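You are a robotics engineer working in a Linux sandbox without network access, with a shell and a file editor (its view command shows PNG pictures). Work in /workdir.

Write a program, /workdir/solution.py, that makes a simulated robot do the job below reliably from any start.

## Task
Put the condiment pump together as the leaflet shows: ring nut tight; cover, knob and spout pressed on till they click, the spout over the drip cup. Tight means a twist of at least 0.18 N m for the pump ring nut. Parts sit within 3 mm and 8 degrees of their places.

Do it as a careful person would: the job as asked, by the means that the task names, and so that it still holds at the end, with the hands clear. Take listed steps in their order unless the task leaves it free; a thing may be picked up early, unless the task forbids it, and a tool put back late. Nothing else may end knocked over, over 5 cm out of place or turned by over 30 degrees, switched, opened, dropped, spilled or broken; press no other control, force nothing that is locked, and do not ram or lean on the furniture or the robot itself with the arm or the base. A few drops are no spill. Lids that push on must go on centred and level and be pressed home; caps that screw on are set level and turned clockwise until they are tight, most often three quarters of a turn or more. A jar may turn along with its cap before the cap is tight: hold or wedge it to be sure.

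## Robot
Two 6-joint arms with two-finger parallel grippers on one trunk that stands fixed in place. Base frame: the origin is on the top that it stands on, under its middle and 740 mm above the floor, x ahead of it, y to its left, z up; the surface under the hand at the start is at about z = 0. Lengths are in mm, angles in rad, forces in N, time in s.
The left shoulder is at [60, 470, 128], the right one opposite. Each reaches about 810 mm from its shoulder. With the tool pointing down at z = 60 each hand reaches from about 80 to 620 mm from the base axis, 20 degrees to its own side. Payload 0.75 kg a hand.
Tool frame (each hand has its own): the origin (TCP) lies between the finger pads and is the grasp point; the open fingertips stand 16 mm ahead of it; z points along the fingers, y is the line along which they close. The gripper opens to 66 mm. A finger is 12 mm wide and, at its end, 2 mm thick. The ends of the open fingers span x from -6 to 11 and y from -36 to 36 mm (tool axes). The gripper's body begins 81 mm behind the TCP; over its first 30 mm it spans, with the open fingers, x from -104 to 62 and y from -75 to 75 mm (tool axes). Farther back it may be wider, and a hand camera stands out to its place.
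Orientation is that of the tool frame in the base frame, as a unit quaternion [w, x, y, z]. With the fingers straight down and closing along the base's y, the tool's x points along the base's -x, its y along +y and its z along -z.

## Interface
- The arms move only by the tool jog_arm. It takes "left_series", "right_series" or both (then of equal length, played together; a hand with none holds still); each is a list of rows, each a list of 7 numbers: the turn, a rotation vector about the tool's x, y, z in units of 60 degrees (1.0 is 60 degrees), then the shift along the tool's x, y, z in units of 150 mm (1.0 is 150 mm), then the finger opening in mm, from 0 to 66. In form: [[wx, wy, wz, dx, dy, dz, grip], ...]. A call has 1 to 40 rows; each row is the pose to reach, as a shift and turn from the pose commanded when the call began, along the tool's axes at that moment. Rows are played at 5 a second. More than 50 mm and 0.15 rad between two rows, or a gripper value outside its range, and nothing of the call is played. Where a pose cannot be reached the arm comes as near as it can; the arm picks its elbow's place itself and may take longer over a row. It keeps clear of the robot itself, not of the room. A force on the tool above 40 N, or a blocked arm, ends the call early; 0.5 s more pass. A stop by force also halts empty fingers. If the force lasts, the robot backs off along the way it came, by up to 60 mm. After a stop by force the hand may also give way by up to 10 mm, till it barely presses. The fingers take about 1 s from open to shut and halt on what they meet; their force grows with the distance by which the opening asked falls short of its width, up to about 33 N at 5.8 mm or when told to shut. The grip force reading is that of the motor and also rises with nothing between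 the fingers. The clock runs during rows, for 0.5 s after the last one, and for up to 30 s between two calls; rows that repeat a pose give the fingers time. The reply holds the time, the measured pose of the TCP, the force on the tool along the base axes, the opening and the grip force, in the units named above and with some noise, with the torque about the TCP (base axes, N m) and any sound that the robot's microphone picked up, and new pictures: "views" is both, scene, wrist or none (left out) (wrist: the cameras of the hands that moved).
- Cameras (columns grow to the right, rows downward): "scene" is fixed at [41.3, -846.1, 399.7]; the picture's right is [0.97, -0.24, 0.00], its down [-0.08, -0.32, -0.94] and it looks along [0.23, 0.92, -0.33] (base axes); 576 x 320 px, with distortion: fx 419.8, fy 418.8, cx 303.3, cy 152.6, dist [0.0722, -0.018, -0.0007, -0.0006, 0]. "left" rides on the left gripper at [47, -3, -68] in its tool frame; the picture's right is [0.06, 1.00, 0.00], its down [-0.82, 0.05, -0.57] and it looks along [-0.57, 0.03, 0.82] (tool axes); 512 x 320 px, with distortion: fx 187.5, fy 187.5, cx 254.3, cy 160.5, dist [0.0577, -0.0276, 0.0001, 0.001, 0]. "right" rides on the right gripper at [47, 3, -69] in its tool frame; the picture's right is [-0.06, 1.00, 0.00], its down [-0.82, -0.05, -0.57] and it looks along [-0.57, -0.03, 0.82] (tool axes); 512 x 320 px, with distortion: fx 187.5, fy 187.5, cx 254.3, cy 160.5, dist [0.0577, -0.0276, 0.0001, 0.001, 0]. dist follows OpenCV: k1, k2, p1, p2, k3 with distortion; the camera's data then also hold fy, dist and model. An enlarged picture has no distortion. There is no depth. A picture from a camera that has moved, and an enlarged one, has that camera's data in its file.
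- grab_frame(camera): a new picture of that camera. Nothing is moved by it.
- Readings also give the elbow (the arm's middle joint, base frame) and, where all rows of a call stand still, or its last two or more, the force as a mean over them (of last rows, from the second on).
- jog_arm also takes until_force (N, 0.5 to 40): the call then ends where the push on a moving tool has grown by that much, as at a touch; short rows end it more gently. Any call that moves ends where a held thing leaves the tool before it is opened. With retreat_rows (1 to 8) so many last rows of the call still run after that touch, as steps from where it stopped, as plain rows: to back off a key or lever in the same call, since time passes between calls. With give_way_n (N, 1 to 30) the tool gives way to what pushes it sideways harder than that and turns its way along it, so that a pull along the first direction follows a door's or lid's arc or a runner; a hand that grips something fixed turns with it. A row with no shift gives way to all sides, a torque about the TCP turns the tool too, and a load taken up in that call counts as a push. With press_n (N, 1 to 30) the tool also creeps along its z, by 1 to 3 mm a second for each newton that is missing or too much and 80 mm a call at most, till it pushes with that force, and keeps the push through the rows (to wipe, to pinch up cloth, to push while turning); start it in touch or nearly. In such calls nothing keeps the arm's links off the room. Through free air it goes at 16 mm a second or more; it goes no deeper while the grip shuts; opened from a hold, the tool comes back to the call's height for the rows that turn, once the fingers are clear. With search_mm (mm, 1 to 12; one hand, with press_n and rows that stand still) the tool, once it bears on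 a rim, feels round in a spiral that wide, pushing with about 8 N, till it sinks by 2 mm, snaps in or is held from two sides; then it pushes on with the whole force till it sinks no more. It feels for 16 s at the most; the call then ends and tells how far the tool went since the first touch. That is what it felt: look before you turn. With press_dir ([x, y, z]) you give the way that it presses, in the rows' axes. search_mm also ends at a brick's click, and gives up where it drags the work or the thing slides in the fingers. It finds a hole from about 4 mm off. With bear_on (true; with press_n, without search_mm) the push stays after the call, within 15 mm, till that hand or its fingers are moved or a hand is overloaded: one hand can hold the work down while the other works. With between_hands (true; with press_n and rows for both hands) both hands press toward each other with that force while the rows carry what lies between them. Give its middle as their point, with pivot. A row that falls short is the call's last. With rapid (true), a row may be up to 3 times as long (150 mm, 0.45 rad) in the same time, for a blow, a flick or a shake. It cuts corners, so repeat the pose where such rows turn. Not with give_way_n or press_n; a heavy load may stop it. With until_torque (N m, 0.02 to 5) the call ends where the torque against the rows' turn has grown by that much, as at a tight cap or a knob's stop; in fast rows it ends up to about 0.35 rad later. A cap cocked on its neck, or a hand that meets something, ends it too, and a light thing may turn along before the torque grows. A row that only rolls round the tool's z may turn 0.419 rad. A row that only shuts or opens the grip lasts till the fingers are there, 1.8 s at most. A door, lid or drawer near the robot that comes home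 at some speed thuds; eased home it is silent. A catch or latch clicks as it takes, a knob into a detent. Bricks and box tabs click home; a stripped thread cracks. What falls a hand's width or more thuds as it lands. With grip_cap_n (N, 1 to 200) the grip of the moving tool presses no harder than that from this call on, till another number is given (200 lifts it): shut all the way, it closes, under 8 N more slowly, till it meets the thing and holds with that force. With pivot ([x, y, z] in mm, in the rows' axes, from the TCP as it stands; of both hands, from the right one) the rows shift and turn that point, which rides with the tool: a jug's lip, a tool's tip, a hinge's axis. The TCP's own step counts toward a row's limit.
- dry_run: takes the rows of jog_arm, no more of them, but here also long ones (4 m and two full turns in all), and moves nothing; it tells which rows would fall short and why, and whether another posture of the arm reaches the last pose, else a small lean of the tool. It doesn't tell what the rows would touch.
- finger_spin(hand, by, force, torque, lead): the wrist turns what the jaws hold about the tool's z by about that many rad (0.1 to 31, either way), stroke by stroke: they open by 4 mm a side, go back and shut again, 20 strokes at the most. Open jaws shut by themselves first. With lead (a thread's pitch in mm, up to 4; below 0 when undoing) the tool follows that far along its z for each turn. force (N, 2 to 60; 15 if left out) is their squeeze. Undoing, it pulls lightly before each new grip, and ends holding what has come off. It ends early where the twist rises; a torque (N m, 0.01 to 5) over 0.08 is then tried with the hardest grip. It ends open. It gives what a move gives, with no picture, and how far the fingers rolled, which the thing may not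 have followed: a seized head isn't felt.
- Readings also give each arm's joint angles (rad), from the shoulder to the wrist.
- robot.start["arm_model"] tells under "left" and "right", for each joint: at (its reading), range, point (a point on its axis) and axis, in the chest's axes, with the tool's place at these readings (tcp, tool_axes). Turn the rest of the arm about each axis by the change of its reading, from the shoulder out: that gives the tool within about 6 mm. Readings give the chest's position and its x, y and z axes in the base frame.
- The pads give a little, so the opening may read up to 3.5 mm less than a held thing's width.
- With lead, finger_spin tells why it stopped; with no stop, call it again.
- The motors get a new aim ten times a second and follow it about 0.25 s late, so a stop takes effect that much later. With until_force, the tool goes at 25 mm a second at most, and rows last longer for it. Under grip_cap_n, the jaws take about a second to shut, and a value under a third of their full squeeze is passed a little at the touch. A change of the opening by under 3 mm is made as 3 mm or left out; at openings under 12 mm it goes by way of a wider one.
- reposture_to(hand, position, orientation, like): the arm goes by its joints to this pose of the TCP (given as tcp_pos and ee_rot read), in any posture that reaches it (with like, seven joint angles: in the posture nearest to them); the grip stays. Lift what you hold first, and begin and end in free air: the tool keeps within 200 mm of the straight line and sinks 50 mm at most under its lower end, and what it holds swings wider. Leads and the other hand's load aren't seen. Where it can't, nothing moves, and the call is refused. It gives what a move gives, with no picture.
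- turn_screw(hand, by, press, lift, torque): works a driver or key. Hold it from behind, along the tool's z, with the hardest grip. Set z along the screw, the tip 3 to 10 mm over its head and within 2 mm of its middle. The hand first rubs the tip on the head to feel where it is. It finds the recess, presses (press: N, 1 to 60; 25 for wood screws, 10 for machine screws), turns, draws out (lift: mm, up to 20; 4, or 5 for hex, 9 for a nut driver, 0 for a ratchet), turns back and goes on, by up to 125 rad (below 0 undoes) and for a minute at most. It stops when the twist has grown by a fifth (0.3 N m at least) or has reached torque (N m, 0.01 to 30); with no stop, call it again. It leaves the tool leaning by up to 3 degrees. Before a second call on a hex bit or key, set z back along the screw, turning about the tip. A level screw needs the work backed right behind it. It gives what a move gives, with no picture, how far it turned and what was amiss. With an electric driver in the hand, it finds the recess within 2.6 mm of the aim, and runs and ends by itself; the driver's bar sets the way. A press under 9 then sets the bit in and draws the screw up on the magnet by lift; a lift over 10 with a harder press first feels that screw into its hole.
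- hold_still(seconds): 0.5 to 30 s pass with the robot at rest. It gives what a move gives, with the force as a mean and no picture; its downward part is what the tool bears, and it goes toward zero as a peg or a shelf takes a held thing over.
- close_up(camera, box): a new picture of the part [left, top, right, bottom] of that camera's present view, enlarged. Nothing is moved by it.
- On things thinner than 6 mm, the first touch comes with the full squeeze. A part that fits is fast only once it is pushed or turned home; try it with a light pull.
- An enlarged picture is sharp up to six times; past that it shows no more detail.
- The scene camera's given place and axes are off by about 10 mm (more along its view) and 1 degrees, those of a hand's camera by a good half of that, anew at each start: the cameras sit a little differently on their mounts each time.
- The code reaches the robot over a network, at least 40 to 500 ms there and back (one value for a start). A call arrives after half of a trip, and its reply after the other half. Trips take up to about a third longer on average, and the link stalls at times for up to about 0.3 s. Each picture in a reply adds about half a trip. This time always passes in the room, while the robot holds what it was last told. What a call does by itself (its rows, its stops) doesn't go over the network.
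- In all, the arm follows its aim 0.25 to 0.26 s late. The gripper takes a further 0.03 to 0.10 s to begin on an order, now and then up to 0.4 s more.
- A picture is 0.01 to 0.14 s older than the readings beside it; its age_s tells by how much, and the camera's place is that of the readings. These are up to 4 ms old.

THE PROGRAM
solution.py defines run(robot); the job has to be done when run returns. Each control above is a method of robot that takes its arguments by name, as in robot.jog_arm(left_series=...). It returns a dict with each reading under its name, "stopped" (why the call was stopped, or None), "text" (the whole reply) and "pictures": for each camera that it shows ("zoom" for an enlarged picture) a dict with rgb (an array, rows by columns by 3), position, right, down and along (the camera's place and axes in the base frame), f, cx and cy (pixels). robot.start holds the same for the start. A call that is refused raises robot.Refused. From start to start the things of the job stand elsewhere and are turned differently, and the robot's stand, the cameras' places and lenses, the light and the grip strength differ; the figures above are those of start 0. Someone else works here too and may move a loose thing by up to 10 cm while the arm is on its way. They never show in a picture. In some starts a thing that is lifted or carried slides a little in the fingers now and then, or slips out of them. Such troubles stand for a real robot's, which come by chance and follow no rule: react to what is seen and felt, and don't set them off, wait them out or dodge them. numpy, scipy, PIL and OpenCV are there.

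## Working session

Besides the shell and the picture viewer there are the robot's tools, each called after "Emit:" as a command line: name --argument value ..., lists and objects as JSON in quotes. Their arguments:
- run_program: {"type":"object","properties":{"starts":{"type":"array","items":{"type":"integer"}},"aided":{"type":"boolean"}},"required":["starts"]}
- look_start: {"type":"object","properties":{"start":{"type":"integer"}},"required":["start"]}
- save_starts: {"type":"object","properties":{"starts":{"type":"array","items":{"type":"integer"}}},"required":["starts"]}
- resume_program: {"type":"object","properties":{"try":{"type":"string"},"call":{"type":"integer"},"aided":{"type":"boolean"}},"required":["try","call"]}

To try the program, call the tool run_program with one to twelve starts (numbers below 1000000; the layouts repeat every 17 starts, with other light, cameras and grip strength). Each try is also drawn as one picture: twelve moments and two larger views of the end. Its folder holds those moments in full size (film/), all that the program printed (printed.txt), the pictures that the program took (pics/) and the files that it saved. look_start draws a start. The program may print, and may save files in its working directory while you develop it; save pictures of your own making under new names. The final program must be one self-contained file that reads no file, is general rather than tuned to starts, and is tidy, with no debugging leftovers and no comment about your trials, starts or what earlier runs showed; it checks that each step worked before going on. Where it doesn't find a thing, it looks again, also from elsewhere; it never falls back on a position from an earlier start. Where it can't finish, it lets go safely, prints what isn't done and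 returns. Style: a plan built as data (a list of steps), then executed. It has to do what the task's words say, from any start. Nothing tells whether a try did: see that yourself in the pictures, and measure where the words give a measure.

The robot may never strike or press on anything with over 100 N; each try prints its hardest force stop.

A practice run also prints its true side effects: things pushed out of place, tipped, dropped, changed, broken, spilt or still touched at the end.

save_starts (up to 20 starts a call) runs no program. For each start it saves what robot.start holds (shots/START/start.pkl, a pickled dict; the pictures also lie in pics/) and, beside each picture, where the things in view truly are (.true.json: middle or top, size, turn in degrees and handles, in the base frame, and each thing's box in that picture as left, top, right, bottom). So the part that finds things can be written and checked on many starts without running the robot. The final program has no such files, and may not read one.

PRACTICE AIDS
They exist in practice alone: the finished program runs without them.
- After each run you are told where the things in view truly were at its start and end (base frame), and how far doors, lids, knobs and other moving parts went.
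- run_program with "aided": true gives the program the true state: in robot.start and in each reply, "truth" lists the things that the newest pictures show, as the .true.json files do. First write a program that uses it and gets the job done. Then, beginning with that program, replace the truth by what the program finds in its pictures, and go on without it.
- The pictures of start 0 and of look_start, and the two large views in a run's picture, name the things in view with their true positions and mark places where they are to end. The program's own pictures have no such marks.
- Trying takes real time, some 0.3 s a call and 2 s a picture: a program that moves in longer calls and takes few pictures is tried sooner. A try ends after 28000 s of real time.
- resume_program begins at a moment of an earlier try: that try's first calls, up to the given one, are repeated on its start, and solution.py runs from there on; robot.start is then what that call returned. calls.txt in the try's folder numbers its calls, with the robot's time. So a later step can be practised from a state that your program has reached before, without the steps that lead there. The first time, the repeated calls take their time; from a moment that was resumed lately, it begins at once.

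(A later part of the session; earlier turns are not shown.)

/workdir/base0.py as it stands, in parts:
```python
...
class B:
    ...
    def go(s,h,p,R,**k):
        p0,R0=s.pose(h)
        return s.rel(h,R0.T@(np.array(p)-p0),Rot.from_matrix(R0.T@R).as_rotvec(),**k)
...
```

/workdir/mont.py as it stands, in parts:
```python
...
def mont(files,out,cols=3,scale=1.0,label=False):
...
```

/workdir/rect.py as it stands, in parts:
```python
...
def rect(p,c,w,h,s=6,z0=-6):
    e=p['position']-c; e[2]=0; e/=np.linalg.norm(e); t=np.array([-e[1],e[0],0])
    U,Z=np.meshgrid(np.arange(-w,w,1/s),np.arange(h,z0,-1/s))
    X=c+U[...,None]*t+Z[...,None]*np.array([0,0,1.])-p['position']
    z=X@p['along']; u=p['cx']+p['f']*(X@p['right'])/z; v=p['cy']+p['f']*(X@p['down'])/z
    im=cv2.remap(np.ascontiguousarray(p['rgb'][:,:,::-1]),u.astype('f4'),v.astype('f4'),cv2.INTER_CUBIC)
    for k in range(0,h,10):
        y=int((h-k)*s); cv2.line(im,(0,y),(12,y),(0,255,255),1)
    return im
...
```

View /workdir/v/a.png

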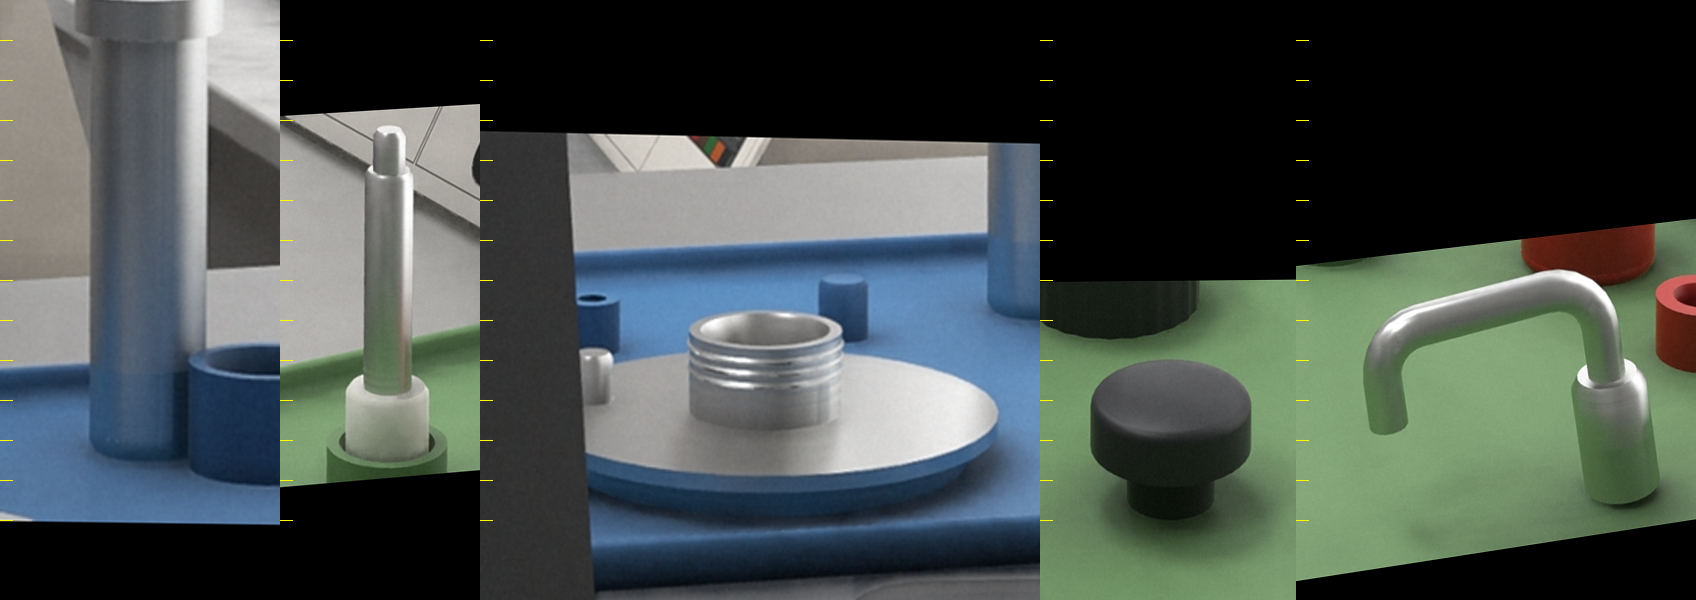

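```bash
cd /workdir; cat > vis0.py <<'EOF'
import numpy as np, cv2, pickle
from scipy.spatial.transform import Rotation as Rot
np.set_printoptions(precision=2,suppress=True,linewidth=170)
def frame(p=(0,0,0),R=np.eye(3)):
    T=np.eye(4); T[:3,:3]=R; T[:3,3]=p; return T
def rotv(w): return cv2.Rodrigues(np.asarray(w,float))[0]
def logr(R): return Rot.from_matrix(R[:3,:3]).as_rotvec()
def twist(v): return frame(v[:3],rotv(v[3:]))
def untwist(T): return np.r_[T[:3,3],logr(T)]
inv=np.linalg.inv
def app(T,P): return np.asarray(P)@T[:3,:3].T+T[:3,3]
def rz(d): return rotv([0,0,np.radians(d)])
def quat(q): return Rot.from_quat([q[1],q[2],q[3],q[0]]).as_matrix()
def unit(v): return v/np.maximum(np.linalg.norm(v,axis=-1,keepdims=True),1e-9)
class Pic:
    def __init__(s,d):
        s.rgb=d['rgb']; s.f=np.array([d['f'],d.get('fy',d['f'])]); s.c=np.array([d['cx'],d['cy']])
        s.dist=d.get('dist'); s.h,s.w=s.rgb.shape[:2]
        u,_,vt=np.linalg.svd(np.c_[d['right'],d['down'],d['along']]); s.T=frame(d['position'],u@vt)
        s._g=None
    @property
    def g(s):
        if s._g is None:
            im=cv2.GaussianBlur(s.rgb.astype('f4'),(0,0),1.0)
            s._g=[cv2.Sobel(im,-1,1,0)/8,cv2.Sobel(im,-1,0,1)/8]
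        return s._g
    def proj(s,P):
        z=np.maximum(P[...,2:],1.); x=P[...,:2]/z
        if s.dist is not None:
            k1,k2,p1,p2,_=s.dist; r2=np.minimum((x*x).sum(-1,keepdims=True),2.8)
            a,b=x[...,:1],x[...,1:]
            x=x*(1+k1*r2+k2*r2*r2)+np.concatenate([2*p1*a*b+p2*(r2+2*a*a),p1*(r2+2*b*b)+2*p2*a*b],-1)
        return x*s.f+s.c
    def profiles(s,uv,n,reach):
        t=np.arange(-reach,reach+1.)
        xy=(uv[:,None]+t[None,:,None]*n[:,None]).astype('f4')
        gx,gy=[cv2.remap(g,xy[...,0],xy[...,1],cv2.INTER_LINEAR) for g in s.g]
        nx,ny=n[:,0,None,None],n[:,1,None,None]
        return np.maximum(np.linalg.norm(gx*nx+gy*ny,axis=-1)-0.6*np.linalg.norm(gy*nx-gx*ny,axis=-1),0)
class Turned:
    def __init__(s,prof,at=(0,0),skip=()):
        s.prof=np.array(prof,float); s.at=np.r_[at,0]; s.skip=skip; s.raster()
    def raster(s):
        s.z0=s.prof[:,1].min()
        q=(s.prof-[0,s.z0])*8+[0,2]; s.occ=np.zeros((int(q[:,1].max())+4,int(q[:,0].max())+4),'u1')
        cv2.fillPoly(s.occ,[np.round(q).astype('i4')],1); s.occ=cv2.erode(s.occ,np.ones((5,5),'u1'))
    def inside(s,P):
        Q=P-s.at; i=np.clip((Q[...,2]-s.z0)*8+2.5,0,s.occ.shape[0]-1).astype(int); j=np.minimum(np.hypot(Q[...,0],Q[...,1])*8+.5,s.occ.shape[1]-1).astype(int)
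        return s.occ[i,j]>0
    def edges(s,eye,step):
        P,T,M=[],[],[]; e=eye-s.at
        for k,(r,z) in enumerate(s.prof):
            if r>0 and k not in s.skip:
                a=np.linspace(0,2*np.pi,int(np.clip(2*np.pi*r/step,12,90)),endpoint=False); c,n=np.cos(a),np.sin(a)
                P.append(np.c_[r*c,r*n,0*a+z]); T.append(np.c_[-n,c,0*a]); M+=[(k,k,0,x) for x in a]
        for k in range(len(s.prof)-1):
            (r0,z0),(r1,z1)=s.prof[k:k+2]
            if z1-z0<3 or r0==0: continue
            cs=(r0+(r1-r0)/(z1-z0)*(e[2]-z0))/np.hypot(*e[:2])
            if abs(cs)>=.95: continue
            m=int(np.clip((z1-z0)/step,2,30)); u=(np.arange(m)+.5)/m
            for sg in(1,-1):
                a=np.arctan2(e[1],e[0])+sg*np.arccos(cs); d=np.array([np.cos(a),np.sin(a)])
                A,B=np.r_[r0*d,z0],np.r_[r1*d,z1]
                P.append(A+u[:,None]*(B-A)); T.append(np.tile(unit(B-A),(m,1))); M+=[(k,k+1,x,a) for x in u]
        return np.vstack(P)+s.at,np.vstack(T),np.array(M)
class Slab:
    def __init__(s,w,l,rad,zs,at=(0,0)): s.half=np.array([w,l])/2; s.rad=rad; s.zs=zs; s.at=np.r_[at,0]
    def inside(s,P):
        Q=P-s.at; d=np.maximum(np.abs(Q[...,:2])-(s.half-s.rad),0)
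        return (np.hypot(d[...,0],d[...,1])<s.rad-.3)&(Q[...,2]>s.zs[0]+.2)&(Q[...,2]<s.zs[1]-.2)
    def edges(s,eye,step):
        P,T=[],[]
        for ax in(0,1):
            u=np.linspace(-1,1,int(np.clip(2*s.half[ax]/step,4,40)))*(s.half[ax]-s.rad)
            for sg in(1,-1):
                for z in s.zs:
                    p=np.zeros((len(u),3)); p[:,ax]=u; p[:,1-ax]=sg*s.half[1-ax]; p[:,2]=z; P.append(p); T.append(np.tile(np.eye(3)[ax],(len(u),1)))
        P=np.vstack(P)+s.at
        return P,np.vstack(T),np.full((len(P),4),-1.)
SH=dict(
 cup=[Turned([(0,0),(19.5,0),(20.5,1.5),(20.5,30),(17.5,30),(17.5,3),(0,3)],skip=(1,))],
 collar=[Turned([(6.75,0),(12.5,0),(12.5,16),(8,16),(6.75,14.5)],skip=(4,))],
 nut=[Turned([(20,0),(25.2,0),(25.2,25),(6.75,25),(6.75,20),(20,20)])],
 knob=[Turned([(0,0),(11,0),(11,13),(20,13),(20,23),(18,26),(0,27)],skip=(5,))],
 barrel=[Turned([(0,0),(13.5,0),(14.75,1.5),(14.75,107),(18.5,107),(18.5,115),(12.5,115),(11,112),(11,5),(0,5)],skip=(1,))],
 plunger=[Turned([(0,0),(10.5,0),(10.5,23),(9,24.5),(6,24.5),(6,77),(5,78),(4,78),(4,88.5),(2.8,90),(0,90)],skip=(1,))],
 cover=[Turned([(49,0),(51.5,0),(51.5,8),(58,8),(58,12),(19,12),(19,32),(16.3,32),(15.3,30),(15.3,8),(49,8)],skip=(8,))],
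 jar=[Turned([(0,10),(55,10),(55,112),(52,112),(52,14),(0,14)],at=(0,35),skip=(4,)),Turned([(21.5,10),(25,10),(25,16),(21.5,16)],at=(0,-57)),Slab(130,200,14,(0,10))],
 green=[Slab(280,330,14,(0,10))],blue=[Slab(280,330,14,(0,10))])
RAY=np.r_[np.arange(.8,8,.9),np.arange(8,140,2.5)]
def outline(name,T,eye,step,others=()):
    e=app(inv(T),eye); P,D,M,I=[],[],[],[]
    for k,s in enumerate(SH[name]):
        p,d,m=s.edges(e,step); P.append(p); D.append(d); M.append(np.c_[np.full(len(p),k),m])
    P,D,M=map(np.vstack,(P,D,M))
    ray=P[:,None]+RAY[:,None]*unit(e-P)[:,None]; ok=np.ones(len(P),bool)
    for s in SH[name]: ok&=~s.inside(ray).any(1)
    P,D,M,ray=P[ok],D[ok],M[ok],ray[ok]; ok=np.ones(len(P),bool)
    for n2,T2 in others:
        r=app(inv(T2)@T,ray)
        for s in SH[n2]: ok&=~s.inside(r).any(1)
    return P[ok],D[ok],M[ok]
def normals(pic,P,D):
    uv=pic.proj(P); d=unit(pic.proj(P+.05*D)-uv); return uv,np.c_[-d[:,1],d[:,0]]
def match(pic,uv,n,sig):
    reach=int(np.ceil(2.5*sig))+2; S=pic.profiles(uv,n,reach); t=np.arange(-reach+1,reach)
    a,b,c=S[:,:-2],S[:,1:-1],S[:,2:]
    w=((b>=a)&(b>c))*b*b/(b*b+25)*np.exp(-.5*(t/sig)**2)
    k=w.argmax(1); i=np.arange(len(k)); a,b,c=a[i,k],b[i,k],c[i,k]
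    return t[k]+.5*(a-c)/np.minimum(a-2*b+c,-1e-6),w[i,k]
EOF
cat > ba.py <<'EOF'
from vis0 import *
import sys,json,mont
def fingerfree(pic,Pc):
    u=Pc[:,:2]/Pc[:,2:]*187.5; x=np.abs(u[:,0]); y=u[:,1]
    return ~((x>55+np.maximum(y+20,0)*.3)&(y>-58+(x-70)*.3)&(y<200))
def load(n):
    L=pickle.load(open(f'runs/006_start{n}/log.pkl','rb')); st=pickle.load(open(f'runs/006_start{n}/start.pkl','rb'))
    O={}
    for t in st['truth']:
        k=t['name'].split()[0] if 'tray' in t['name'] else t['name'].split()[-1]
        if k in SH: O[k]=frame([*t['centre'][:2],t['foot_top_z'][0]],rz(t['yaw']))
    V=[]
    for l in L:
        if l['tag'].startswith('finger'): continue
        p=Pic(l['pic'])
        if l['tag']=='wide': V.append(dict(cam=l['cam'],r=l['r'],T0=p.T,T=p.T.copy(),pics=[]))
        V[-1]['pics'].append((l['tag'],p))
    return st,O,V
def points(v,pic,O,names):
    out=[]
    for n in names:
        C=inv(v['T'])@O[n]; step=max(1.5,4*np.linalg.norm(C[:3,3])/pic.f[0])
        if n not in('green','blue','jar','cover'):
            u=pic.proj(C[:3,3])
            if C[2,3]<0 or abs(u[0]-256)>500 or abs(u[1]-160)>400: continue
        P,D,M=outline(n,O[n],v['T'][:3,3],step,[(m,O[m]) for m in O if m!=n and m not in('green','blue') and n not in ('green','blue') and np.linalg.norm(O[m][:3,3]-O[n][:3,3])<130])
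        Pc=app(C,P); uv,nn=normals(pic,Pc,D@C[:3,:3].T)
        ok=(Pc[:,2]>20)&(uv[:,0]>3)&(uv[:,0]<pic.w-4)&(uv[:,1]>3)&(uv[:,1]<pic.h-4)&fingerfree(pic,Pc)
        if n=='plunger': ok&=P[:,2]>14
        if ok.sum()>3: out.append((n,P[ok],Pc[ok],uv[ok],nn[ok],M[ok]))
    return out
def dpix(pic,Pc,nn):
    z=Pc[:,2]; f=pic.f[0]
    return np.c_[nn*f/z[:,None],-(nn*Pc[:,:2]).sum(1)*f/z**2]
def coarse(v,O):
    pic=v['pics'][0][1]; pts=points(v,pic,O,O); Pc=np.vstack([p[2] for p in pts]); nn=np.vstack([p[4] for p in pts])
    best=np.zeros(3)
    for span,st,bl in((6,1,2),(1,.33,1)):
        S=pic.profiles(pic.proj(Pc),nn,45); S=S*S/(S*S+36); S=cv2.GaussianBlur(S,(4*bl+1,1),bl)
        g=np.radians(np.arange(-span,span+.01,st)); W=np.stack(np.meshgrid(g,g,g),-1).reshape(-1,3)+best
        J=np.cross(dpix(pic,Pc,nn),Pc); k=np.clip(np.round(W@J.T)+45,0,90).astype(int)
        best=W[S[np.arange(len(Pc)),k].sum(1).argmax()]
    v['T']=v['T']@twist(np.r_[0,0,0,best])
def refine(v,O,sigs,wide=False,prior=None):
    for sg in sigs:
        H=np.diag([1/100]*3+[1/.003]*3); b=-H@untwist(inv(v['T0'] if prior is None else prior)@v['T']); sc=0;N=0
        for tag,pic in v['pics'][:1 if wide else 9]:
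            s=max(1.2,sg*pic.f[0]/187.5)
            for n,P,Pc,uv,nn,M in points(v,pic,O,O):
                d,w=match(pic,uv,nn,s); g=dpix(pic,Pc,nn); J=np.c_[-g,np.cross(g,Pc)]; sc+=w.sum();N+=len(w); w=w/s**2
                H+=J.T@(J*w[:,None]); b+=J.T@(w*d)
        v['T']=v['T']@twist(np.linalg.solve(H,b)); v['H']=H; v['score']=sc/N
def draw(v,pic,O):
    im=cv2.resize(pic.rgb[:,:,::-1],None,fx=1,fy=1).copy()
    for n,P,Pc,uv,nn,M in points(v,pic,O,O):
        for u in uv: cv2.circle(im,tuple(np.round(u*16).astype(int)),10,(0,255,255),-1,cv2.LINE_AA,4)
    return im
if __name__=='__main__':
    n=sys.argv[1]; st,O,V=load(n)
    for v in V:
        coarse(v,O); refine(v,O,(4,3,2,1.5,1.2),True); refine(v,O,(1,.7,.5))
        d=untwist(inv(v['T0'])@v['T']); v['d']=d
    for v in V[::4]: print(v['cam'],v['d'][:3],np.degrees(v['d'][3:]),round(v['score'],2))
    pickle.dump([v['T'] for v in V],open(f'v/T{n}.pkl','wb'))
    ims=[draw(v,p,O) for v in (V[0],V[2],V[26],V[28]) for t,p in v['pics'][:3]]
    mont.mont(ims[:9],'v/a.png',3)
EOF
time python3 ba.py 13
```

```text
left [-5.45 -2.19 -3.99] [ 0.59 -1.1  -2.13] 0.75
left [-3.46  0.93 -4.81] [ 2.14 -0.36 -0.57] 0.75
left [-3.93  1.67 -3.17] [ 2.22  0.41 -0.35] 0.7
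left [-3.44  2.15 -3.9 ] [ 2.11  0.47 -0.5 ] 0.69
left [-7.46  1.33 -3.08] [1.34 1.1  0.44] 0.72
left [-6.97  2.43 -2.97] [0.9  0.59 0.79] 0.77
left [-8.98  1.62 -2.61] [0.63 0.95 0.85] 0.72
right [ 2.62 -1.24 -4.1 ] [-1.96  0.17 -0.83] 0.77
right [ 1.62 -4.55 -7.73] [0.27 1.37 0.3 ] 0.72
right [ 2.14 -3.04 -6.78] [-0.88  1.72  0.35] 0.73
right [ 0.95 -0.7  -4.07] [-0.73 -0.78 -1.52] 0.58
right [ 1.07  1.34 -3.92] [-0.96 -0.82 -1.48] 0.66
right [ 1.16 -0.48 -3.9 ] [-0.99 -0.69 -1.47] 0.62
real	0m13.822s
user	0m19.095s
sys	0m0.579s
```

View /workdir/v/a.png

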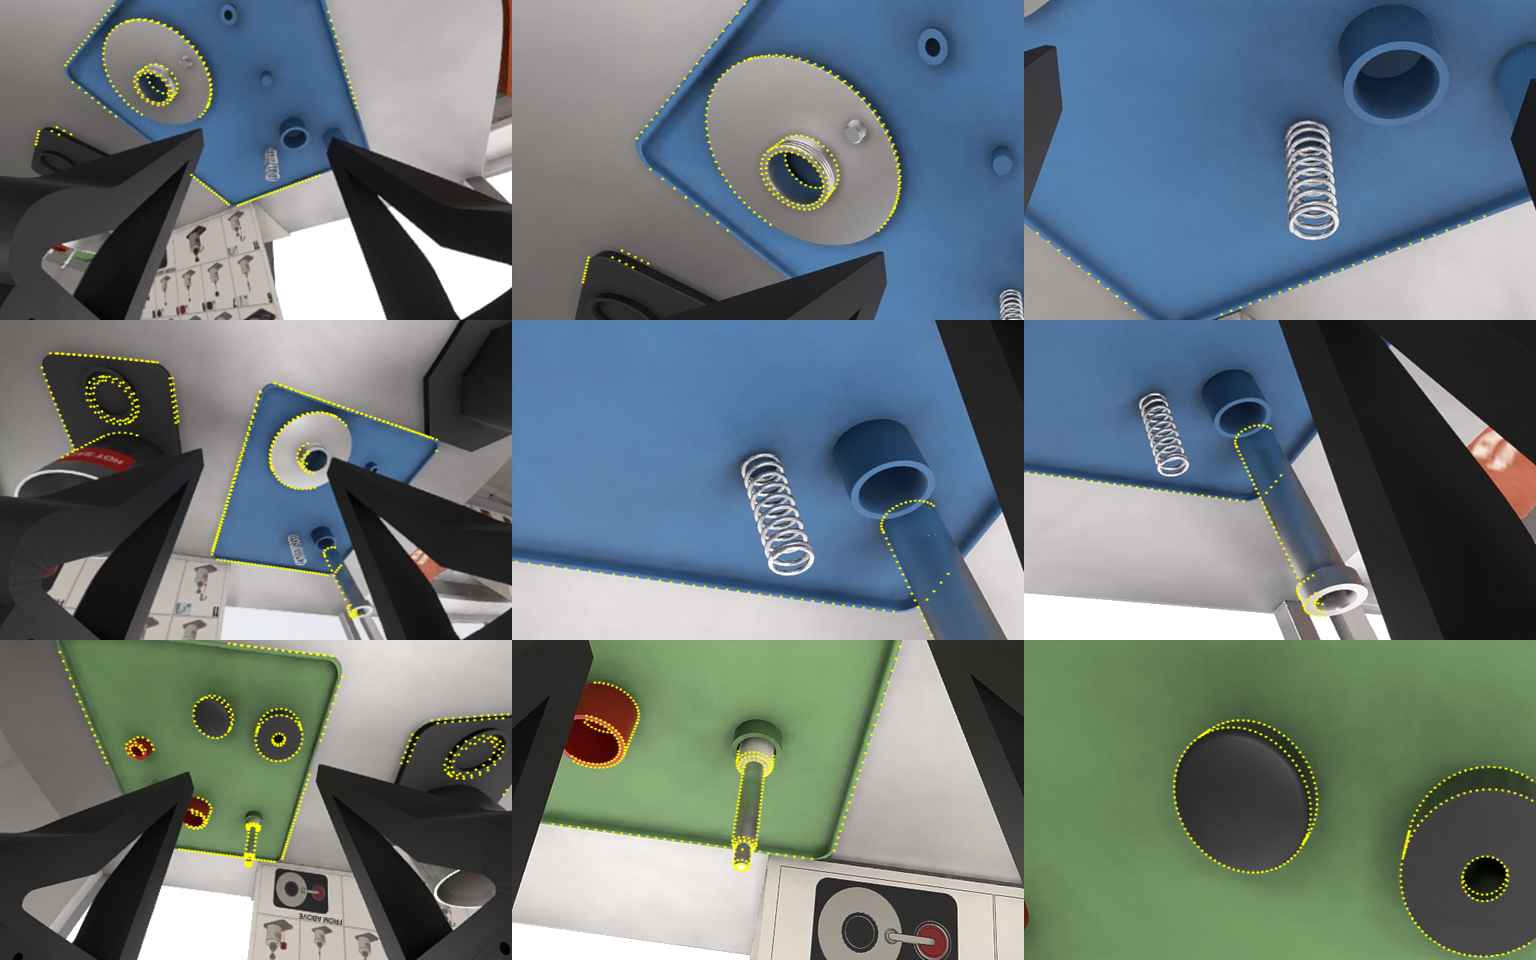

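```bash
cd /workdir; sed -i 's/at=(0,-57)/at=(0,-63)/' vis0.py; cat > ba2.py <<'EOF'
from ba import *
runs={n:load(n) for n in (13,5,4)}
for n,(st,O,V) in runs.items():
    for v in V: coarse(v,O); refine(v,O,(4,3,2,1.5,1.2),True); refine(v,O,(1,.7))
O0={n:{k:T.copy() for k,T in r[1].items()} for n,r in runs.items()}
idx={};N=0
def slot(k,m):
    global N
    idx[k]=N; N+=m
for n,(st,O,V) in runs.items():
    for i,v in enumerate(V): slot((n,i),6)
    for k in O: slot((n,k),6)
for k,ss in SH.items():
    for j,s in enumerate(ss): slot((k,j),2*len(s.prof)+2 if isinstance(s,Turned) else 4)
P0={(k,j):s.prof.copy() for k,ss in SH.items() for j,s in enumerate(ss) if isinstance(s,Turned)}
for sg in (1.2,1,.8,.6,.5,.4,.4,.4):
    H=np.zeros((N,N)); b=np.zeros(N); cnt=np.zeros(N)
    def prior(i,sig,r): 
        j=i+np.arange(len(sig)); w=1/np.array(sig)**2; H[j,j]+=w; b[j]+=w*r
    for n,(st,O,V) in runs.items():
        for k in O: prior(idx[n,k],[.3,.3,.05]+([.03]*2 if k=='plunger' else [1e-4]*2)+[.005],-untwist(inv(O0[n][k])@O[k]))
        for i,v in enumerate(V):
            prior(idx[n,i],[10]*3+[.06]*3,-untwist(inv(v['T0'])@v['T']))
            if v['score']<.5: continue
            for tag,pic in v['pics']:
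                s=max(1.2,sg*pic.f[0]/187.5)
                for k,P,Pc,uv,nn,M in points(v,pic,O,O):
                    d,w=match(pic,uv,nn,s); g=dpix(pic,Pc,nn); go=g@(inv(v['T'])@O[k])[:3,:3]
                    w=w/s**2*(.15 if k in('green','blue') else .5 if tag=='wide' else 1)
                    cols=[np.c_[-g,np.cross(g,Pc)],np.c_[go,np.cross(P,go)]]; ii=[idx[n,i]+np.arange(6),idx[n,k]+np.arange(6)]
                    for j,sh in enumerate(SH[k]):
                        m=M[:,0]==j; r=np.nonzero(m)[0]
                        if isinstance(sh,Turned):
                            J=np.zeros((len(P),2*len(sh.prof)+2)); gr=go[r,0]*np.cos(M[r,4])+go[r,1]*np.sin(M[r,4])
                            for kk,u in((M[r,1].astype(int),1-M[r,3]),(M[r,2].astype(int),M[r,3])):
                                np.add.at(J,(r,2*kk),gr*u); np.add.at(J,(r,2*kk+1),go[r,2]*u)
                            J[r,-2:]=go[r,:2]
                        else:
                            J=np.zeros((len(P),4)); e=np.abs(np.abs(P[r,:2])-sh.half)<1e-6
                            J[r,:2]=go[r,:2]*np.sign(P[r,:2])*e; J[r,2]=go[r,2]*(P[r,2]==sh.zs[0]); J[r,3]=go[r,2]*(P[r,2]==sh.zs[1])
                        cols.append(J*(tag!='wide' or not isinstance(sh,Turned))); ii.append(idx[k,j]+np.arange(J.shape[1]))
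                    J=np.hstack(cols); ii=np.concatenate(ii); H[np.ix_(ii,ii)]+=J.T@(J*w[:,None]); b[ii]+=J.T@(w*d)
    for k,ss in SH.items():
        for j,s in enumerate(ss):
            if isinstance(s,Turned): prior(idx[k,j],[1]*(2*len(s.prof))+[1e-3,3 if k=='jar' else 1e-3],np.r_[(P0[k,j]-s.prof).ravel(),0,0])
            else: prior(idx[k,j],[1]*4,np.zeros(4))
    C=inv(H); x=C@b; sd=np.sqrt(np.diag(C))
    for n,(st,O,V) in runs.items():
        for i,v in enumerate(V): v['T']=v['T']@twist(x[idx[n,i]:][:6]); v['C']=C[idx[n,i]:idx[n,i]+6,idx[n,i]:idx[n,i]+6]
        for k in O: O[k]=O[k]@twist(x[idx[n,k]:][:6])
    for k,ss in SH.items():
        for j,s in enumerate(ss):
            y=x[idx[k,j]:]
            if isinstance(s,Turned): m=2*len(s.prof); s.prof=s.prof+y[:m].reshape(-1,2)*(s.prof[:,:1]>0); s.at[:2]+=y[m:m+2]; s.raster()
            else: s.half=s.half+y[:2]; s.zs=(s.zs[0]+y[2],s.zs[1]+y[3])
for k,ss in SH.items():
    for j,s in enumerate(ss):
        if isinstance(s,Turned): print(k,s.at[:2],' '.join(f'({r:.2f},{z:.2f})'+('?' if max(e)>.25 else '') for (r,z),e in zip(s.prof,sd[idx[k,j]:][:2*len(s.prof)].reshape(-1,2))))
        else: print(k,s.half*2,np.array(s.zs))
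for n,(st,O,V) in runs.items(): print(n,'plunger',untwist(inv(O0[n]['plunger'])@O['plunger'])*[1,1,1,57,57,57])
pickle.dump({n:(st['arm_model'],O,[{k:x for k,x in v.items() if k!='pics'} for v in V]) for n,(st,O,V) in runs.items()},open('v/ba.pkl','wb'))
EOF
time python3 ba2.py
```

```text
Traceback (most recent call last):
  File "/workdir/ba2.py", line 54, in <module>
    if isinstance(s,Turned): m=2*len(s.prof); s.prof=s.prof+y[:m].reshape(-1,2)*(s.prof[:,:1]>0); s.at[:2]+=y[m:m+2]; s.raster()
                                                                                                  ^^^^^^^^^^^^^^^^^^
numpy._core._exceptions._UFuncOutputCastingError: Cannot cast ufunc 'add' output from dtype('float64') to dtype('int64') with casting rule 'same_kind'

real	0m42.937s
user	0m58.358s
sys	0m2.343s
```

```bash
cd /workdir; sed -i 's/s.at=np.r_\[at,0\]/s.at=np.r_[at,0.]/' vis0.py; time OMP_NUM_THREADS=1 python3 ba2.py
```

```text
cup [-0. -0.] (0.00,0.00)? (19.50,0.00)? (20.13,3.06) (20.49,32.25) (17.30,32.33) (17.89,5.38) (0.00,3.00)?
collar [-0. -0.] (6.69,3.68) (12.28,2.20) (12.47,18.31) (7.49,18.36) (6.75,14.50)?
nut [0. 0.] (21.41,1.12)? (25.23,2.33) (25.23,27.13) (6.55,27.22) (6.55,27.21) (20.43,21.04)?
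knob [0. 0.] (0.00,0.00)? (11.17,2.27)? (10.85,13.00)? (19.74,14.73) (19.87,25.85) (18.00,26.00)? (0.00,27.00)?
barrel [-0.  0.] (0.00,0.00)? (13.50,0.00)? (14.43,1.13) (14.30,107.42) (18.35,107.12) (18.49,117.10) (12.07,117.08) (14.82,111.69) (11.32,5.08)? (0.00,5.00)?
plunger [ 0. -0.] (0.00,0.00)? (10.21,0.00)? (10.28,27.17) (10.27,27.19) (5.93,28.34) (5.86,81.80) (5.38,82.21) (4.20,80.14) (3.13,92.17) (3.02,92.17) (0.00,90.00)?
cover [-0.  0.] (53.16,5.23) (53.54,5.74) (51.26,11.20)? (57.97,14.52) (57.97,14.52) (18.65,13.78) (18.99,34.23) (15.78,34.55) (15.30,30.00)? (15.52,9.70) (49.00,8.00)?
jar [-0.   35.01] (0.00,10.00)? (54.83,14.28) (55.04,114.03) (52.25,114.18) (52.00,14.00)? (0.00,14.00)?
jar [ -0.   -64.28] (21.79,13.54) (23.66,11.86)? (23.01,19.25) (22.93,19.33)
jar [129.61 199.39] [ 4.29 13.46]
green [278.53 330.07] [ 3.83 12.13]
blue [278.77 328.85] [ 3.27 13.03]
13 plunger [ 0.13 -0.01  0.01 -0.01 -0.04  0.  ]
5 plunger [ 0.18 -0.13  0.03  0.04 -0.03  0.  ]
4 plunger [ 0.03 -0.08 -0.02  0.01  0.02  0.  ]
real	1m48.821s
user	1m46.839s
sys	0m1.952s
```

```bash
cd /workdir; cat > kin.py <<'EOF'
from vis0 import *
from scipy.optimize import least_squares
D=pickle.load(open('v/ba.pkl','rb'))
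J6=[0,1,3,4,5,6]
class Kin:
    def __init__(s,m):
        s.at=np.array(m['at'])[J6]; s.pt=np.array(m['point'])[J6]+[0,0,128]; s.ax=unit(np.array(m['axis'])[J6])
        u,_,vt=np.linalg.svd(np.array(m['tool_axes']).T); s.T=frame(np.array(m['tcp'])+[0,0,128],u@vt)
    def fk(s,q,full=False):
        T=np.eye(4); A=[];P=[]
        for a,p,d in zip(s.ax,s.pt,q-s.at):
            A.append(T[:3,:3]@a); P.append(app(T,p)); R=rotv(a*d); T=T@frame(p-R@p,R)
        return (T@s.T,np.array(A),np.array(P)) if full else T@s.T
if __name__=='__main__':
  for n,(am,O,V) in D.items():
    for h in('left','right'):
        K=Kin(am[h]); W=[v for v in V if v['cam']==h and v['score']>.55]
        Q=np.array([v['r'][h+'_joint angles'] for v in W])[:,J6]
        Tr=[frame(v['r'][h+'_tcp_pos'],quat(v['r'][h+'_ee_rot'])) for v in W]
        e=np.array([untwist(inv(K.fk(q))@T) for q,T in zip(Q,Tr)])
        m=np.array([untwist(inv(T)@v['T0']) for v,T in zip(W,Tr)]); M=twist(m.mean(0))
        sc=np.array([1,1,1,57.3,57.3,57.3])
        if n==13: print(n,h,len(W),'fk-read',e.std(0)*sc,'mount',m.mean(0),m.std(0)*sc,'meas sd',np.median([np.sqrt(np.diag(v['C'])) for v in W],0)*sc)
        Tt=[frame([0,0,-2.2])@v['T'] for v in W]
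        def tau(q):
            T,A,P=K.fk(q,True); cs=[(P[1]+P[2])/2,(P[2]+P[4])/2,app(T,[-10,0,-110])]; ms=[.8,.9,.9]; first=[1,2,5]
            return np.array([sum(m*np.cross(c-P[j],[0,0,-9.81e-3])@A[j] for c,m,f in zip(cs,ms,first) if j<=f) for j in range(6)])
        TA=np.array([tau(q) for q in Q])
        for name,feat in (('off',[]),('grav',[TA]),('grav+lin',[TA,Q-Q.mean(0)]),('grav+sin',[TA,np.sin(Q),np.cos(Q)]),('grav+sin2',[TA,np.sin(Q),np.cos(Q),np.sin(2*Q),np.cos(2*Q)])):
            def res(x,raw=False):
                dq=x[6:12]+sum(f*x[12+6*i:18+6*i] for i,f in enumerate(feat))+0*Q
                r=np.array([untwist(inv(K.fk(q+d)@inv(K.fk(q)) @v['T0']@twist(x[:6]))@T) for q,d,v,T in zip(Q,dq,W,Tt)])
                return r if raw else np.r_[(r/[.5,.5,.5,.002,.002,.002]).ravel(),x[:3]/5,x[3:6]/.01,x[6:]/.05]
            x=least_squares(res,np.zeros(12+6*len(feat)),loss='soft_l1').x
            print(n,h,name.ljust(9),res(x,True).std(0)*sc,'mount',x[:6]*sc,'off',x[6:12]*57.3,x[12:24]*57.3 if len(feat)<3 else '')
EOF
python3 kin.py
```

```text
13 left 26 fk-read [0.15 0.2  0.25 0.07 0.05 0.05] mount [ 46.81  -2.41 -68.27  -0.49  -0.46   1.46] [0.55 0.41 0.2  0.05 0.07 0.05] meas sd [0.36 0.45 0.24 0.07 0.06 0.05]
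13 left off       [0.87 0.95 1.09 0.09 0.14 0.1 ] mount [-4.64  0.36 -6.14  0.25 -0.38 -0.27] off [-1.06  0.05  0.34  1.78  0.22 -0.45] []
13 left grav      [0.86 0.96 0.89 0.1  0.15 0.11] mount [-4.52  0.06 -6.09  0.22 -0.38 -0.25] off [-1.09  0.22 -0.37  1.8   0.26 -0.46] [ 0.   -0.02  0.16 -0.12 -0.18 -0.04]
13 left grav+lin  [0.76 0.88 0.76 0.09 0.15 0.1 ] mount [-4.16  0.16 -6.12  0.14 -0.38 -0.26] off [-1.08  0.9  -1.64  1.75  0.32 -0.44] [ 0.   -0.12  0.45  1.17  0.31  0.37 -0.44  0.75  0.26  1.01  0.62 -0.07]
13 left grav+sin  [0.75 0.9  0.72 0.09 0.14 0.1 ] mount [-4.02  0.2  -6.4   0.16 -0.36 -0.26] off [-0.77  0.37 -1.84  1.11  1.16 -0.34] 
13 left grav+sin2 [0.73 0.92 0.7  0.09 0.13 0.1 ] mount [-3.9   0.32 -6.65  0.15 -0.37 -0.26] off [-0.71 -0.47 -2.64  0.97  0.3  -0.37] 
13 right 26 fk-read [0.26 0.24 0.3  0.07 0.06 0.08] mount [ 47.57   2.5  -68.2   -0.47  -0.5    1.57] [0.42 0.72 0.18 0.05 0.06 0.05] meas sd [0.29 0.3  0.15 0.05 0.05 0.04]
13 right off       [0.59 0.56 0.69 0.07 0.06 0.07] mount [ 1.06 -0.61 -6.29 -0.25  0.05  0.03] off [ 0.48 -0.5   0.68 -0.11 -1.85 -0.15] []
13 right grav      [0.59 0.54 0.47 0.08 0.05 0.08] mount [ 1.09 -1.06 -5.54 -0.26  0.05  0.02] off [ 0.48 -0.69  1.91 -0.12 -1.7  -0.16] [-0.    0.03 -0.34  0.3   0.62  0.55]
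13 right grav+lin  [0.6  0.45 0.47 0.07 0.05 0.06] mount [ 1.21 -1.47 -5.15 -0.21  0.04  0.  ] off [ 0.47 -1.71  2.4  -0.07 -1.62 -0.15] [-0.    0.21 -0.48 -0.86  0.38  0.85  0.11 -1.1  -0.08 -0.97 -0.29  0.06]
13 right grav+sin  [0.57 0.46 0.47 0.07 0.05 0.06] mount [ 1.22 -1.54 -4.89 -0.22  0.04  0.01] off [ 0.07 -1.71  2.12 -0.69 -0.9  -0.17] 
13 right grav+sin2 [0.56 0.44 0.47 0.07 0.05 0.06] mount [ 1.25 -1.66 -4.71 -0.22  0.04  0.  ] off [ 0.31 -1.2   2.82 -0.41 -0.83 -0.23] 
5 left off       [0.66 1.86 0.98 0.43 0.09 0.07] mount [-2.96 -0.92  9.64  0.29  0.16  0.06] off [ 1.32  0.01 -0.37 -2.42 -0.2  -0.31] []
5 left grav      [0.67 1.96 0.68 0.44 0.07 0.05] mount [-2.97 -0.8   9.75  0.31  0.13  0.07] off [ 1.33 -0.26 -0.53 -2.47 -0.17 -0.27] [-0.    0.04  0.04  0.52  0.16 -1.91]
5 left grav+lin  [0.61 1.95 0.54 0.44 0.06 0.05] mount [-3.13 -1.11  9.34  0.43  0.14  0.08] off [ 1.33 -0.91 -0.12 -2.45 -0.27 -0.27] [ 0.    0.13 -0.01 -0.61 -0.1  -0.59  0.03 -0.86 -0.48 -0.66 -0.43 -0.02]
5 left grav+sin  [0.56 1.95 0.57 0.44 0.06 0.04] mount [-3.07 -0.97  9.35  0.41  0.14  0.08] off [ 1.14 -0.15 -0.77 -1.12 -0.28 -0.27] 
5 left grav+sin2 [0.54 1.94 0.52 0.44 0.07 0.04] mount [-2.97 -1.15  9.29  0.41  0.14  0.08] off [ 0.86  1.35  0.11 -1.18 -0.22 -0.24] 
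5 right off       [0.65 0.66 0.81 0.1  0.09 0.08] mount [ 3.02 -4.38 -0.68 -0.44  0.21  0.15] off [ 1.1  -0.13  0.63 -1.51 -1.34  1.12] []
5 right grav      [0.63 0.73 0.46 0.11 0.08 0.07] mount [ 3.09 -5.13  0.34 -0.39  0.2   0.17] off [ 1.12 -0.49  0.45 -1.54 -1.11  1.09] [0.   0.06 0.   0.1  0.49 0.47]
5 right grav+lin  [0.63 0.54 0.49 0.1  0.09 0.06] mount [ 3.22 -5.45  0.5  -0.35  0.17  0.17] off [ 1.11 -2.28  1.76 -1.5  -1.09  1.06] [ 0.    0.38 -0.34 -0.87  0.4   0.64  0.08 -2.09 -0.18 -0.74 -0.32  0.05]
5 right grav+sin  [0.59 0.55 0.49 0.1  0.08 0.07] mount [ 3.24 -5.28  0.5  -0.35  0.17  0.16] off [ 0.71 -2.45  1.84 -1.05 -1.1   1.03] 
5 right grav+sin2 [0.6  0.54 0.48 0.1  0.08 0.06] mount [ 3.24 -5.28  0.41 -0.34  0.17  0.16] off [ 0.69 -1.87  2.97 -0.97 -0.74  1.01] 
4 left off       [0.67 0.61 0.36 0.11 0.11 0.07] mount [-2.16 -0.34 -6.37 -0.22  0.1   0.2 ] off [-1.38 -0.12  0.4   2.96  0.09 -1.55] []
4 left grav      [0.67 0.63 0.38 0.09 0.09 0.06] mount [-2.13 -0.24 -6.71 -0.14  0.1   0.21] off [-1.37 -0.11  0.91  2.97  0.01 -1.55] [-0.   -0.   -0.12 -0.69 -0.3  -2.02]
4 left grav+lin  [0.54 0.61 0.27 0.09 0.09 0.06] mount [-2.39 -0.39 -6.44 -0.11  0.09  0.21] off [-1.37 -0.57  1.67  2.98  0.02 -1.54] [ 0.    0.06 -0.3  -1.11 -0.51 -1.91  0.26 -0.48 -0.14 -0.29 -0.36  0.01]
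4 left grav+sin  [0.57 0.5  0.27 0.09 0.08 0.05] mount [-2.43 -0.33 -6.38 -0.08  0.08  0.22] off [-2.16 -0.    0.6   2.04 -0.74 -1.6 ] 
4 left grav+sin2 [0.55 0.48 0.23 0.09 0.08 0.05] mount [-2.6  -0.28 -6.28 -0.07  0.07  0.22] off [-1.17 -0.33  0.68  2.   -0.13 -1.6 ] 
4 right off       [0.48 0.61 1.1  0.07 0.1  0.1 ] mount [-2.46 -2.49 -0.62  0.2   0.83  0.22] off [-0.98 -0.69  0.37  3.1  -0.47 -2.09] []
4 right grav      [0.58 0.59 0.76 0.1  0.09 0.1 ] mount [-2.44 -3.04  0.15  0.19  0.84  0.22] off [-1.01 -0.89  2.23  3.09 -0.3  -2.11] [-0.    0.03 -0.51  0.33  0.56 -1.21]
4 right grav+lin  [0.51 0.59 0.7  0.07 0.07 0.1 ] mount [-2.03 -3.42  0.74  0.26  0.81  0.23] off [-1.01 -0.4   1.67  3.14 -0.2  -2.13] [ 0.   -0.08 -0.37 -1.    0.09 -0.81  0.32  0.56 -0.16 -1.01 -0.47  0.13]
4 right grav+sin  [0.4  0.57 0.7  0.08 0.07 0.1 ] mount [-1.99 -3.21  0.72  0.28  0.81  0.23] off [-1.85 -0.29  1.34  2.51  0.19 -2.21] 
4 right grav+sin2 [0.39 0.49 0.72 0.07 0.07 0.09] mount [-1.96 -3.21  0.75  0.31  0.79  0.23] off [-0.56  0.66  2.32  2.34  0.16 -2.19] 
```

```bash
cd /workdir
python3 - <<'EOF'
s=open('/workdir/vis0.py').read().split('class Pic')[0]+open('/workdir/kin.py').read().split("J6=")[1].join(['J6=','']).split("if __name__")[0]
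s+='''
def ik(K,T,q):
    for _ in range(20):
        C,A,P=K.fk(q,True); J=np.c_[np.cross(A,C[:3,3]-P),A].T
        q=q+np.linalg.solve(J,np.r_[T[:3,3]-C[:3,3],logr(T[:3,:3]@C[:3,:3].T)])
    return q
def run(robot):
    rng=np.random.default_rng(0); H=('left','right'); K={h:Kin(robot.start['arm_model'][h]) for h in H}; log=[]
    for tg in ({'left':[340,130,230],'right':[300,-330,150]},{'left':[200,330,200],'right':[360,-20,220]}):
        q={}
        for h in H:
            r=robot.reposture_to(hand=h,position=tg[h],orientation=[0,0,1,0])
            q[h]=ik(K[h],frame(tg[h],np.diag([-1.,1,-1])),np.array(r[h+'_joint angles'])[J6])
        q0=dict(q); log.append((dict(q),r,1))
        sg={h:np.ones(6) for h in H}
        for i in range(90):
            a={}
            for h in H:
                sg[h]=np.where(rng.random(6)<.2,-sg[h],sg[h]); sg[h]=np.where(abs(q[h]-q0[h])>.035,-np.sign(q[h]-q0[h]),sg[h])
                d=sg[h]*rng.choice([.001,.002,.004,.008,.016],6)
                v=untwist(inv(K[h].fk(q[h]))@K[h].fk(q[h]+d)); q[h]=q[h]+d
                a[h+'_series']=[[*map(float,v[3:]/np.pi*3),*map(float,v[:3]/150),66]]*3
            r=robot.jog_arm(**a); log.append((dict(q),r,0))
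            if i%15==14: r=robot.hold_still(seconds=2); log.append((dict(q),r,2))
    pickle.dump((robot.start['arm_model'],log),open('log.pkl','wb'))
'''
open('/workdir/solution.py','w').write(s)
EOF
```

```text
(no output)
```

Emit:
run_program --starts '[3,12]' --aided true

```text
start 3: the program crashed; ended at 135 s after 100 calls; force stops 0; side effects: none; picture: runs/007_start3/film.png
truly, at the start (base frame, mm): pump jar middle [360.0, -45.0, 56.0], turned -94.0 degrees; pump barrel middle [320.0, 426.0, 62.0], turned -69.0 degrees; pump spring middle [448.0, 299.0, 32.0], turned 1.0 degrees; pump plunger middle [382.0, -220.0, 49.0], turned 90.0 degrees; portion collar middle [441.0, -329.0, 12.0], turned -97.0 degrees; drip cup middle [447.0, -249.0, 19.0], turned -143.0 degrees; pump cover middle [272.0, 265.0, 20.0], turned -55.0 degrees; pump ring nut middle [201.0, -201.0, 17.0], turned -54.0 degrees; pump knob middle [76.0, -294.0, 14.0], turned 113.0 degrees; pump spout middle [344.0, -369.0, 30.0], turned -110.0 degrees; green drying tray middle [327.0, -295.0, 8.0], turned -90.0 degrees; blue drying tray middle [327.0, 315.0, 15.0], turned -90.0 degrees
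truly, at the end (base frame, mm): pump jar middle [360.0, -45.0, 56.0], turned -94.0 degrees; pump barrel middle [320.0, 426.0, 62.0], turned -69.0 degrees; pump spring middle [448.0, 299.0, 32.0], turned 1.0 degrees; pump plunger middle [382.0, -220.0, 49.0], turned 90.0 degrees; portion collar middle [441.0, -329.0, 12.0], turned -97.0 degrees; drip cup middle [447.0, -249.0, 19.0], turned -143.0 degrees; pump cover middle [272.0, 265.0, 20.0], turned -55.0 degrees; pump ring nut middle [201.0, -201.0, 17.0], turned -54.0 degrees; pump knob middle [76.0, -294.0, 14.0], turned 113.0 degrees; pump spout middle [344.0, -369.0, 30.0], turned -110.0 degrees; green drying tray middle [327.0, -295.0, 8.0], turned -90.0 degrees; blue drying tray middle [327.0, 315.0, 15.0], turned -90.0 degrees
Traceback (most recent call last):
  File "solution.py", line 36, in run
    r=robot.reposture_to(hand=h,position=tg[h],orientation=[0,0,1,0])
Refused: it found no way there; nothing moved

start 12: the program crashed; ended at 153 s after 100 calls; force stops 0; side effects: none; picture: runs/007_start12/film.png
truly, at the start (base frame, mm): pump jar middle [336.0, 46.0, 56.0], turned -109.0 degrees; pump barrel middle [430.0, 425.0, 62.0], turned 170.0 degrees; pump spring middle [444.0, 288.0, 32.0], turned 96.0 degrees; pump plunger middle [382.0, -170.0, 49.0], turned 90.0 degrees; portion collar middle [421.0, -325.0, 12.0], turned 138.0 degrees; drip cup middle [448.0, -164.0, 19.0], turned -67.0 degrees; pump cover middle [272.0, 315.0, 20.0], turned -55.0 degrees; pump ring nut middle [237.0, -170.0, 17.0], turned -90.0 degrees; pump knob middle [199.0, -236.0, 18.0], turned -4.0 degrees; pump spout middle [346.0, -320.0, 32.0], turned -110.0 degrees; green drying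 tray middle [327.0, -245.0, 8.0], turned -90.0 degrees; condiment pump leaflet middle [597.0, 60.0, 133.0], turned -90.0 degrees; blue drying tray middle [327.0, 365.0, 15.0], turned -90.0 degrees
truly, at the end (base frame, mm): pump jar middle [336.0, 46.0, 56.0], turned -109.0 degrees; pump barrel middle [430.0, 425.0, 62.0], turned 170.0 degrees; pump spring middle [444.0, 288.0, 32.0], turned 96.0 degrees; pump plunger middle [382.0, -170.0, 49.0], turned 90.0 degrees; portion collar middle [421.0, -325.0, 12.0], turned 138.0 degrees; drip cup middle [448.0, -164.0, 19.0], turned -67.0 degrees; pump cover middle [272.0, 315.0, 20.0], turned -55.0 degrees; pump ring nut middle [237.0, -170.0, 17.0], turned -90.0 degrees; pump knob middle [199.0, -236.0, 18.0], turned -4.0 degrees; pump spout middle [346.0, -320.0, 32.0], turned -110.0 degrees; green drying tray middle [327.0, -245.0, 8.0], turned -90.0 degrees; blue drying tray middle [327.0, 365.0, 15.0], turned -90.0 degrees
Traceback (most recent call last):
  File "solution.py", line 36, in run
    r=robot.reposture_to(hand=h,position=tg[h],orientation=[0,0,1,0])
Refused: it found no way there; nothing moved
```

```bash
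cd /workdir; cat > fr.py <<'EOF'
from kin import *
def qread(K,r,h):
    q=np.array(r[h+'_joint angles'])[J6]; T=frame(r[h+'_tcp_pos'],quat(r[h+'_ee_rot']))
    C,A,P=K.fk(q,True); J=np.c_[np.cross(A,C[:3,3]-P),A].T
    w=np.array([1/.12]*3+[1/.0008]*3); e=np.r_[T[:3,3]-C[:3,3],logr(T[:3,:3]@C[:3,:3].T)]
    dq=np.linalg.lstsq(np.vstack([J*w[:,None],np.eye(6)/.0005]),np.r_[e*w,np.zeros(6)],rcond=None)[0]
    return q+dq,J.T@np.r_[np.array(r[h+'_contact_force'])/1000,r[h+'_wrist_torque']]
if __name__=='__main__':
  img=np.full((4*200,6*280,3),255,'u1'); row=0
  for n in(3,12):
    am,log=pickle.load(open(f'runs/007_start{n}/log.pkl','rb'))
    for h in('left','right'):
        K=Kin(am[h])
        for part in(log[:97],log[97:]):
            C=np.array([l[0][h] for l in part]); QT=[qread(K,l[1],h) for l in part]; Q=np.array([x[0] for x in QT]); TA=np.array([x[1] for x in QT])
            out=[]
            for j in range(6):
                def res(x):
                    e=C[1:,j]+x[0]-Q[:-1,j]; return (Q[:-1,j]+e-np.clip(e,-x[1],x[1])-Q[1:,j])*1000
                e=(C-Q)[:,j]; x=least_squares(res,[-e.mean(),e.std()]).x; k=np.polyfit(e,TA[:,j],1)
                out.append(f'{x[0]*1e3:5.1f} {x[1]*1e3:4.1f} e{res(x).std():.2f} k{-k[0]:4.0f} n{np.std(TA[:,j]-np.polyval(k,e))/abs(k[0])*1e3:.1f} z{-k[1]/k[0]*1e3:4.1f}')
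                if n==3:
                    pts=np.c_[140+j*280+(C[:,j]-C[0,j])*2500,100+row*200-e*5000].astype('i4'); cv2.polylines(img,[pts],False,(200,0,0),1)
                    for p in pts: cv2.circle(img,tuple(p),2,(0,0,255),-1)
            row+=1
            hs=[i for i,l in enumerate(part) if l[2]==2]
            print(n,h[0],' |'.join(out)); print('   creep',np.abs(Q[hs]-Q[np.array(hs)-1]).mean(0)*1e3)
  cv2.imwrite('v/a.png',img)
EOF
python3 fr.py
```

```text
Traceback (most recent call last):
  File "/workdir/fr.py", line 11, in <module>
    am,log=pickle.load(open(f'runs/007_start{n}/log.pkl','rb'))
                       ~~~~^^^^^^^^^^^^^^^^^^^^^^^^^^^^^^^^^^^
FileNotFoundError: [Errno 2] No such file or directory: 'runs/007_start3/log.pkl'
```

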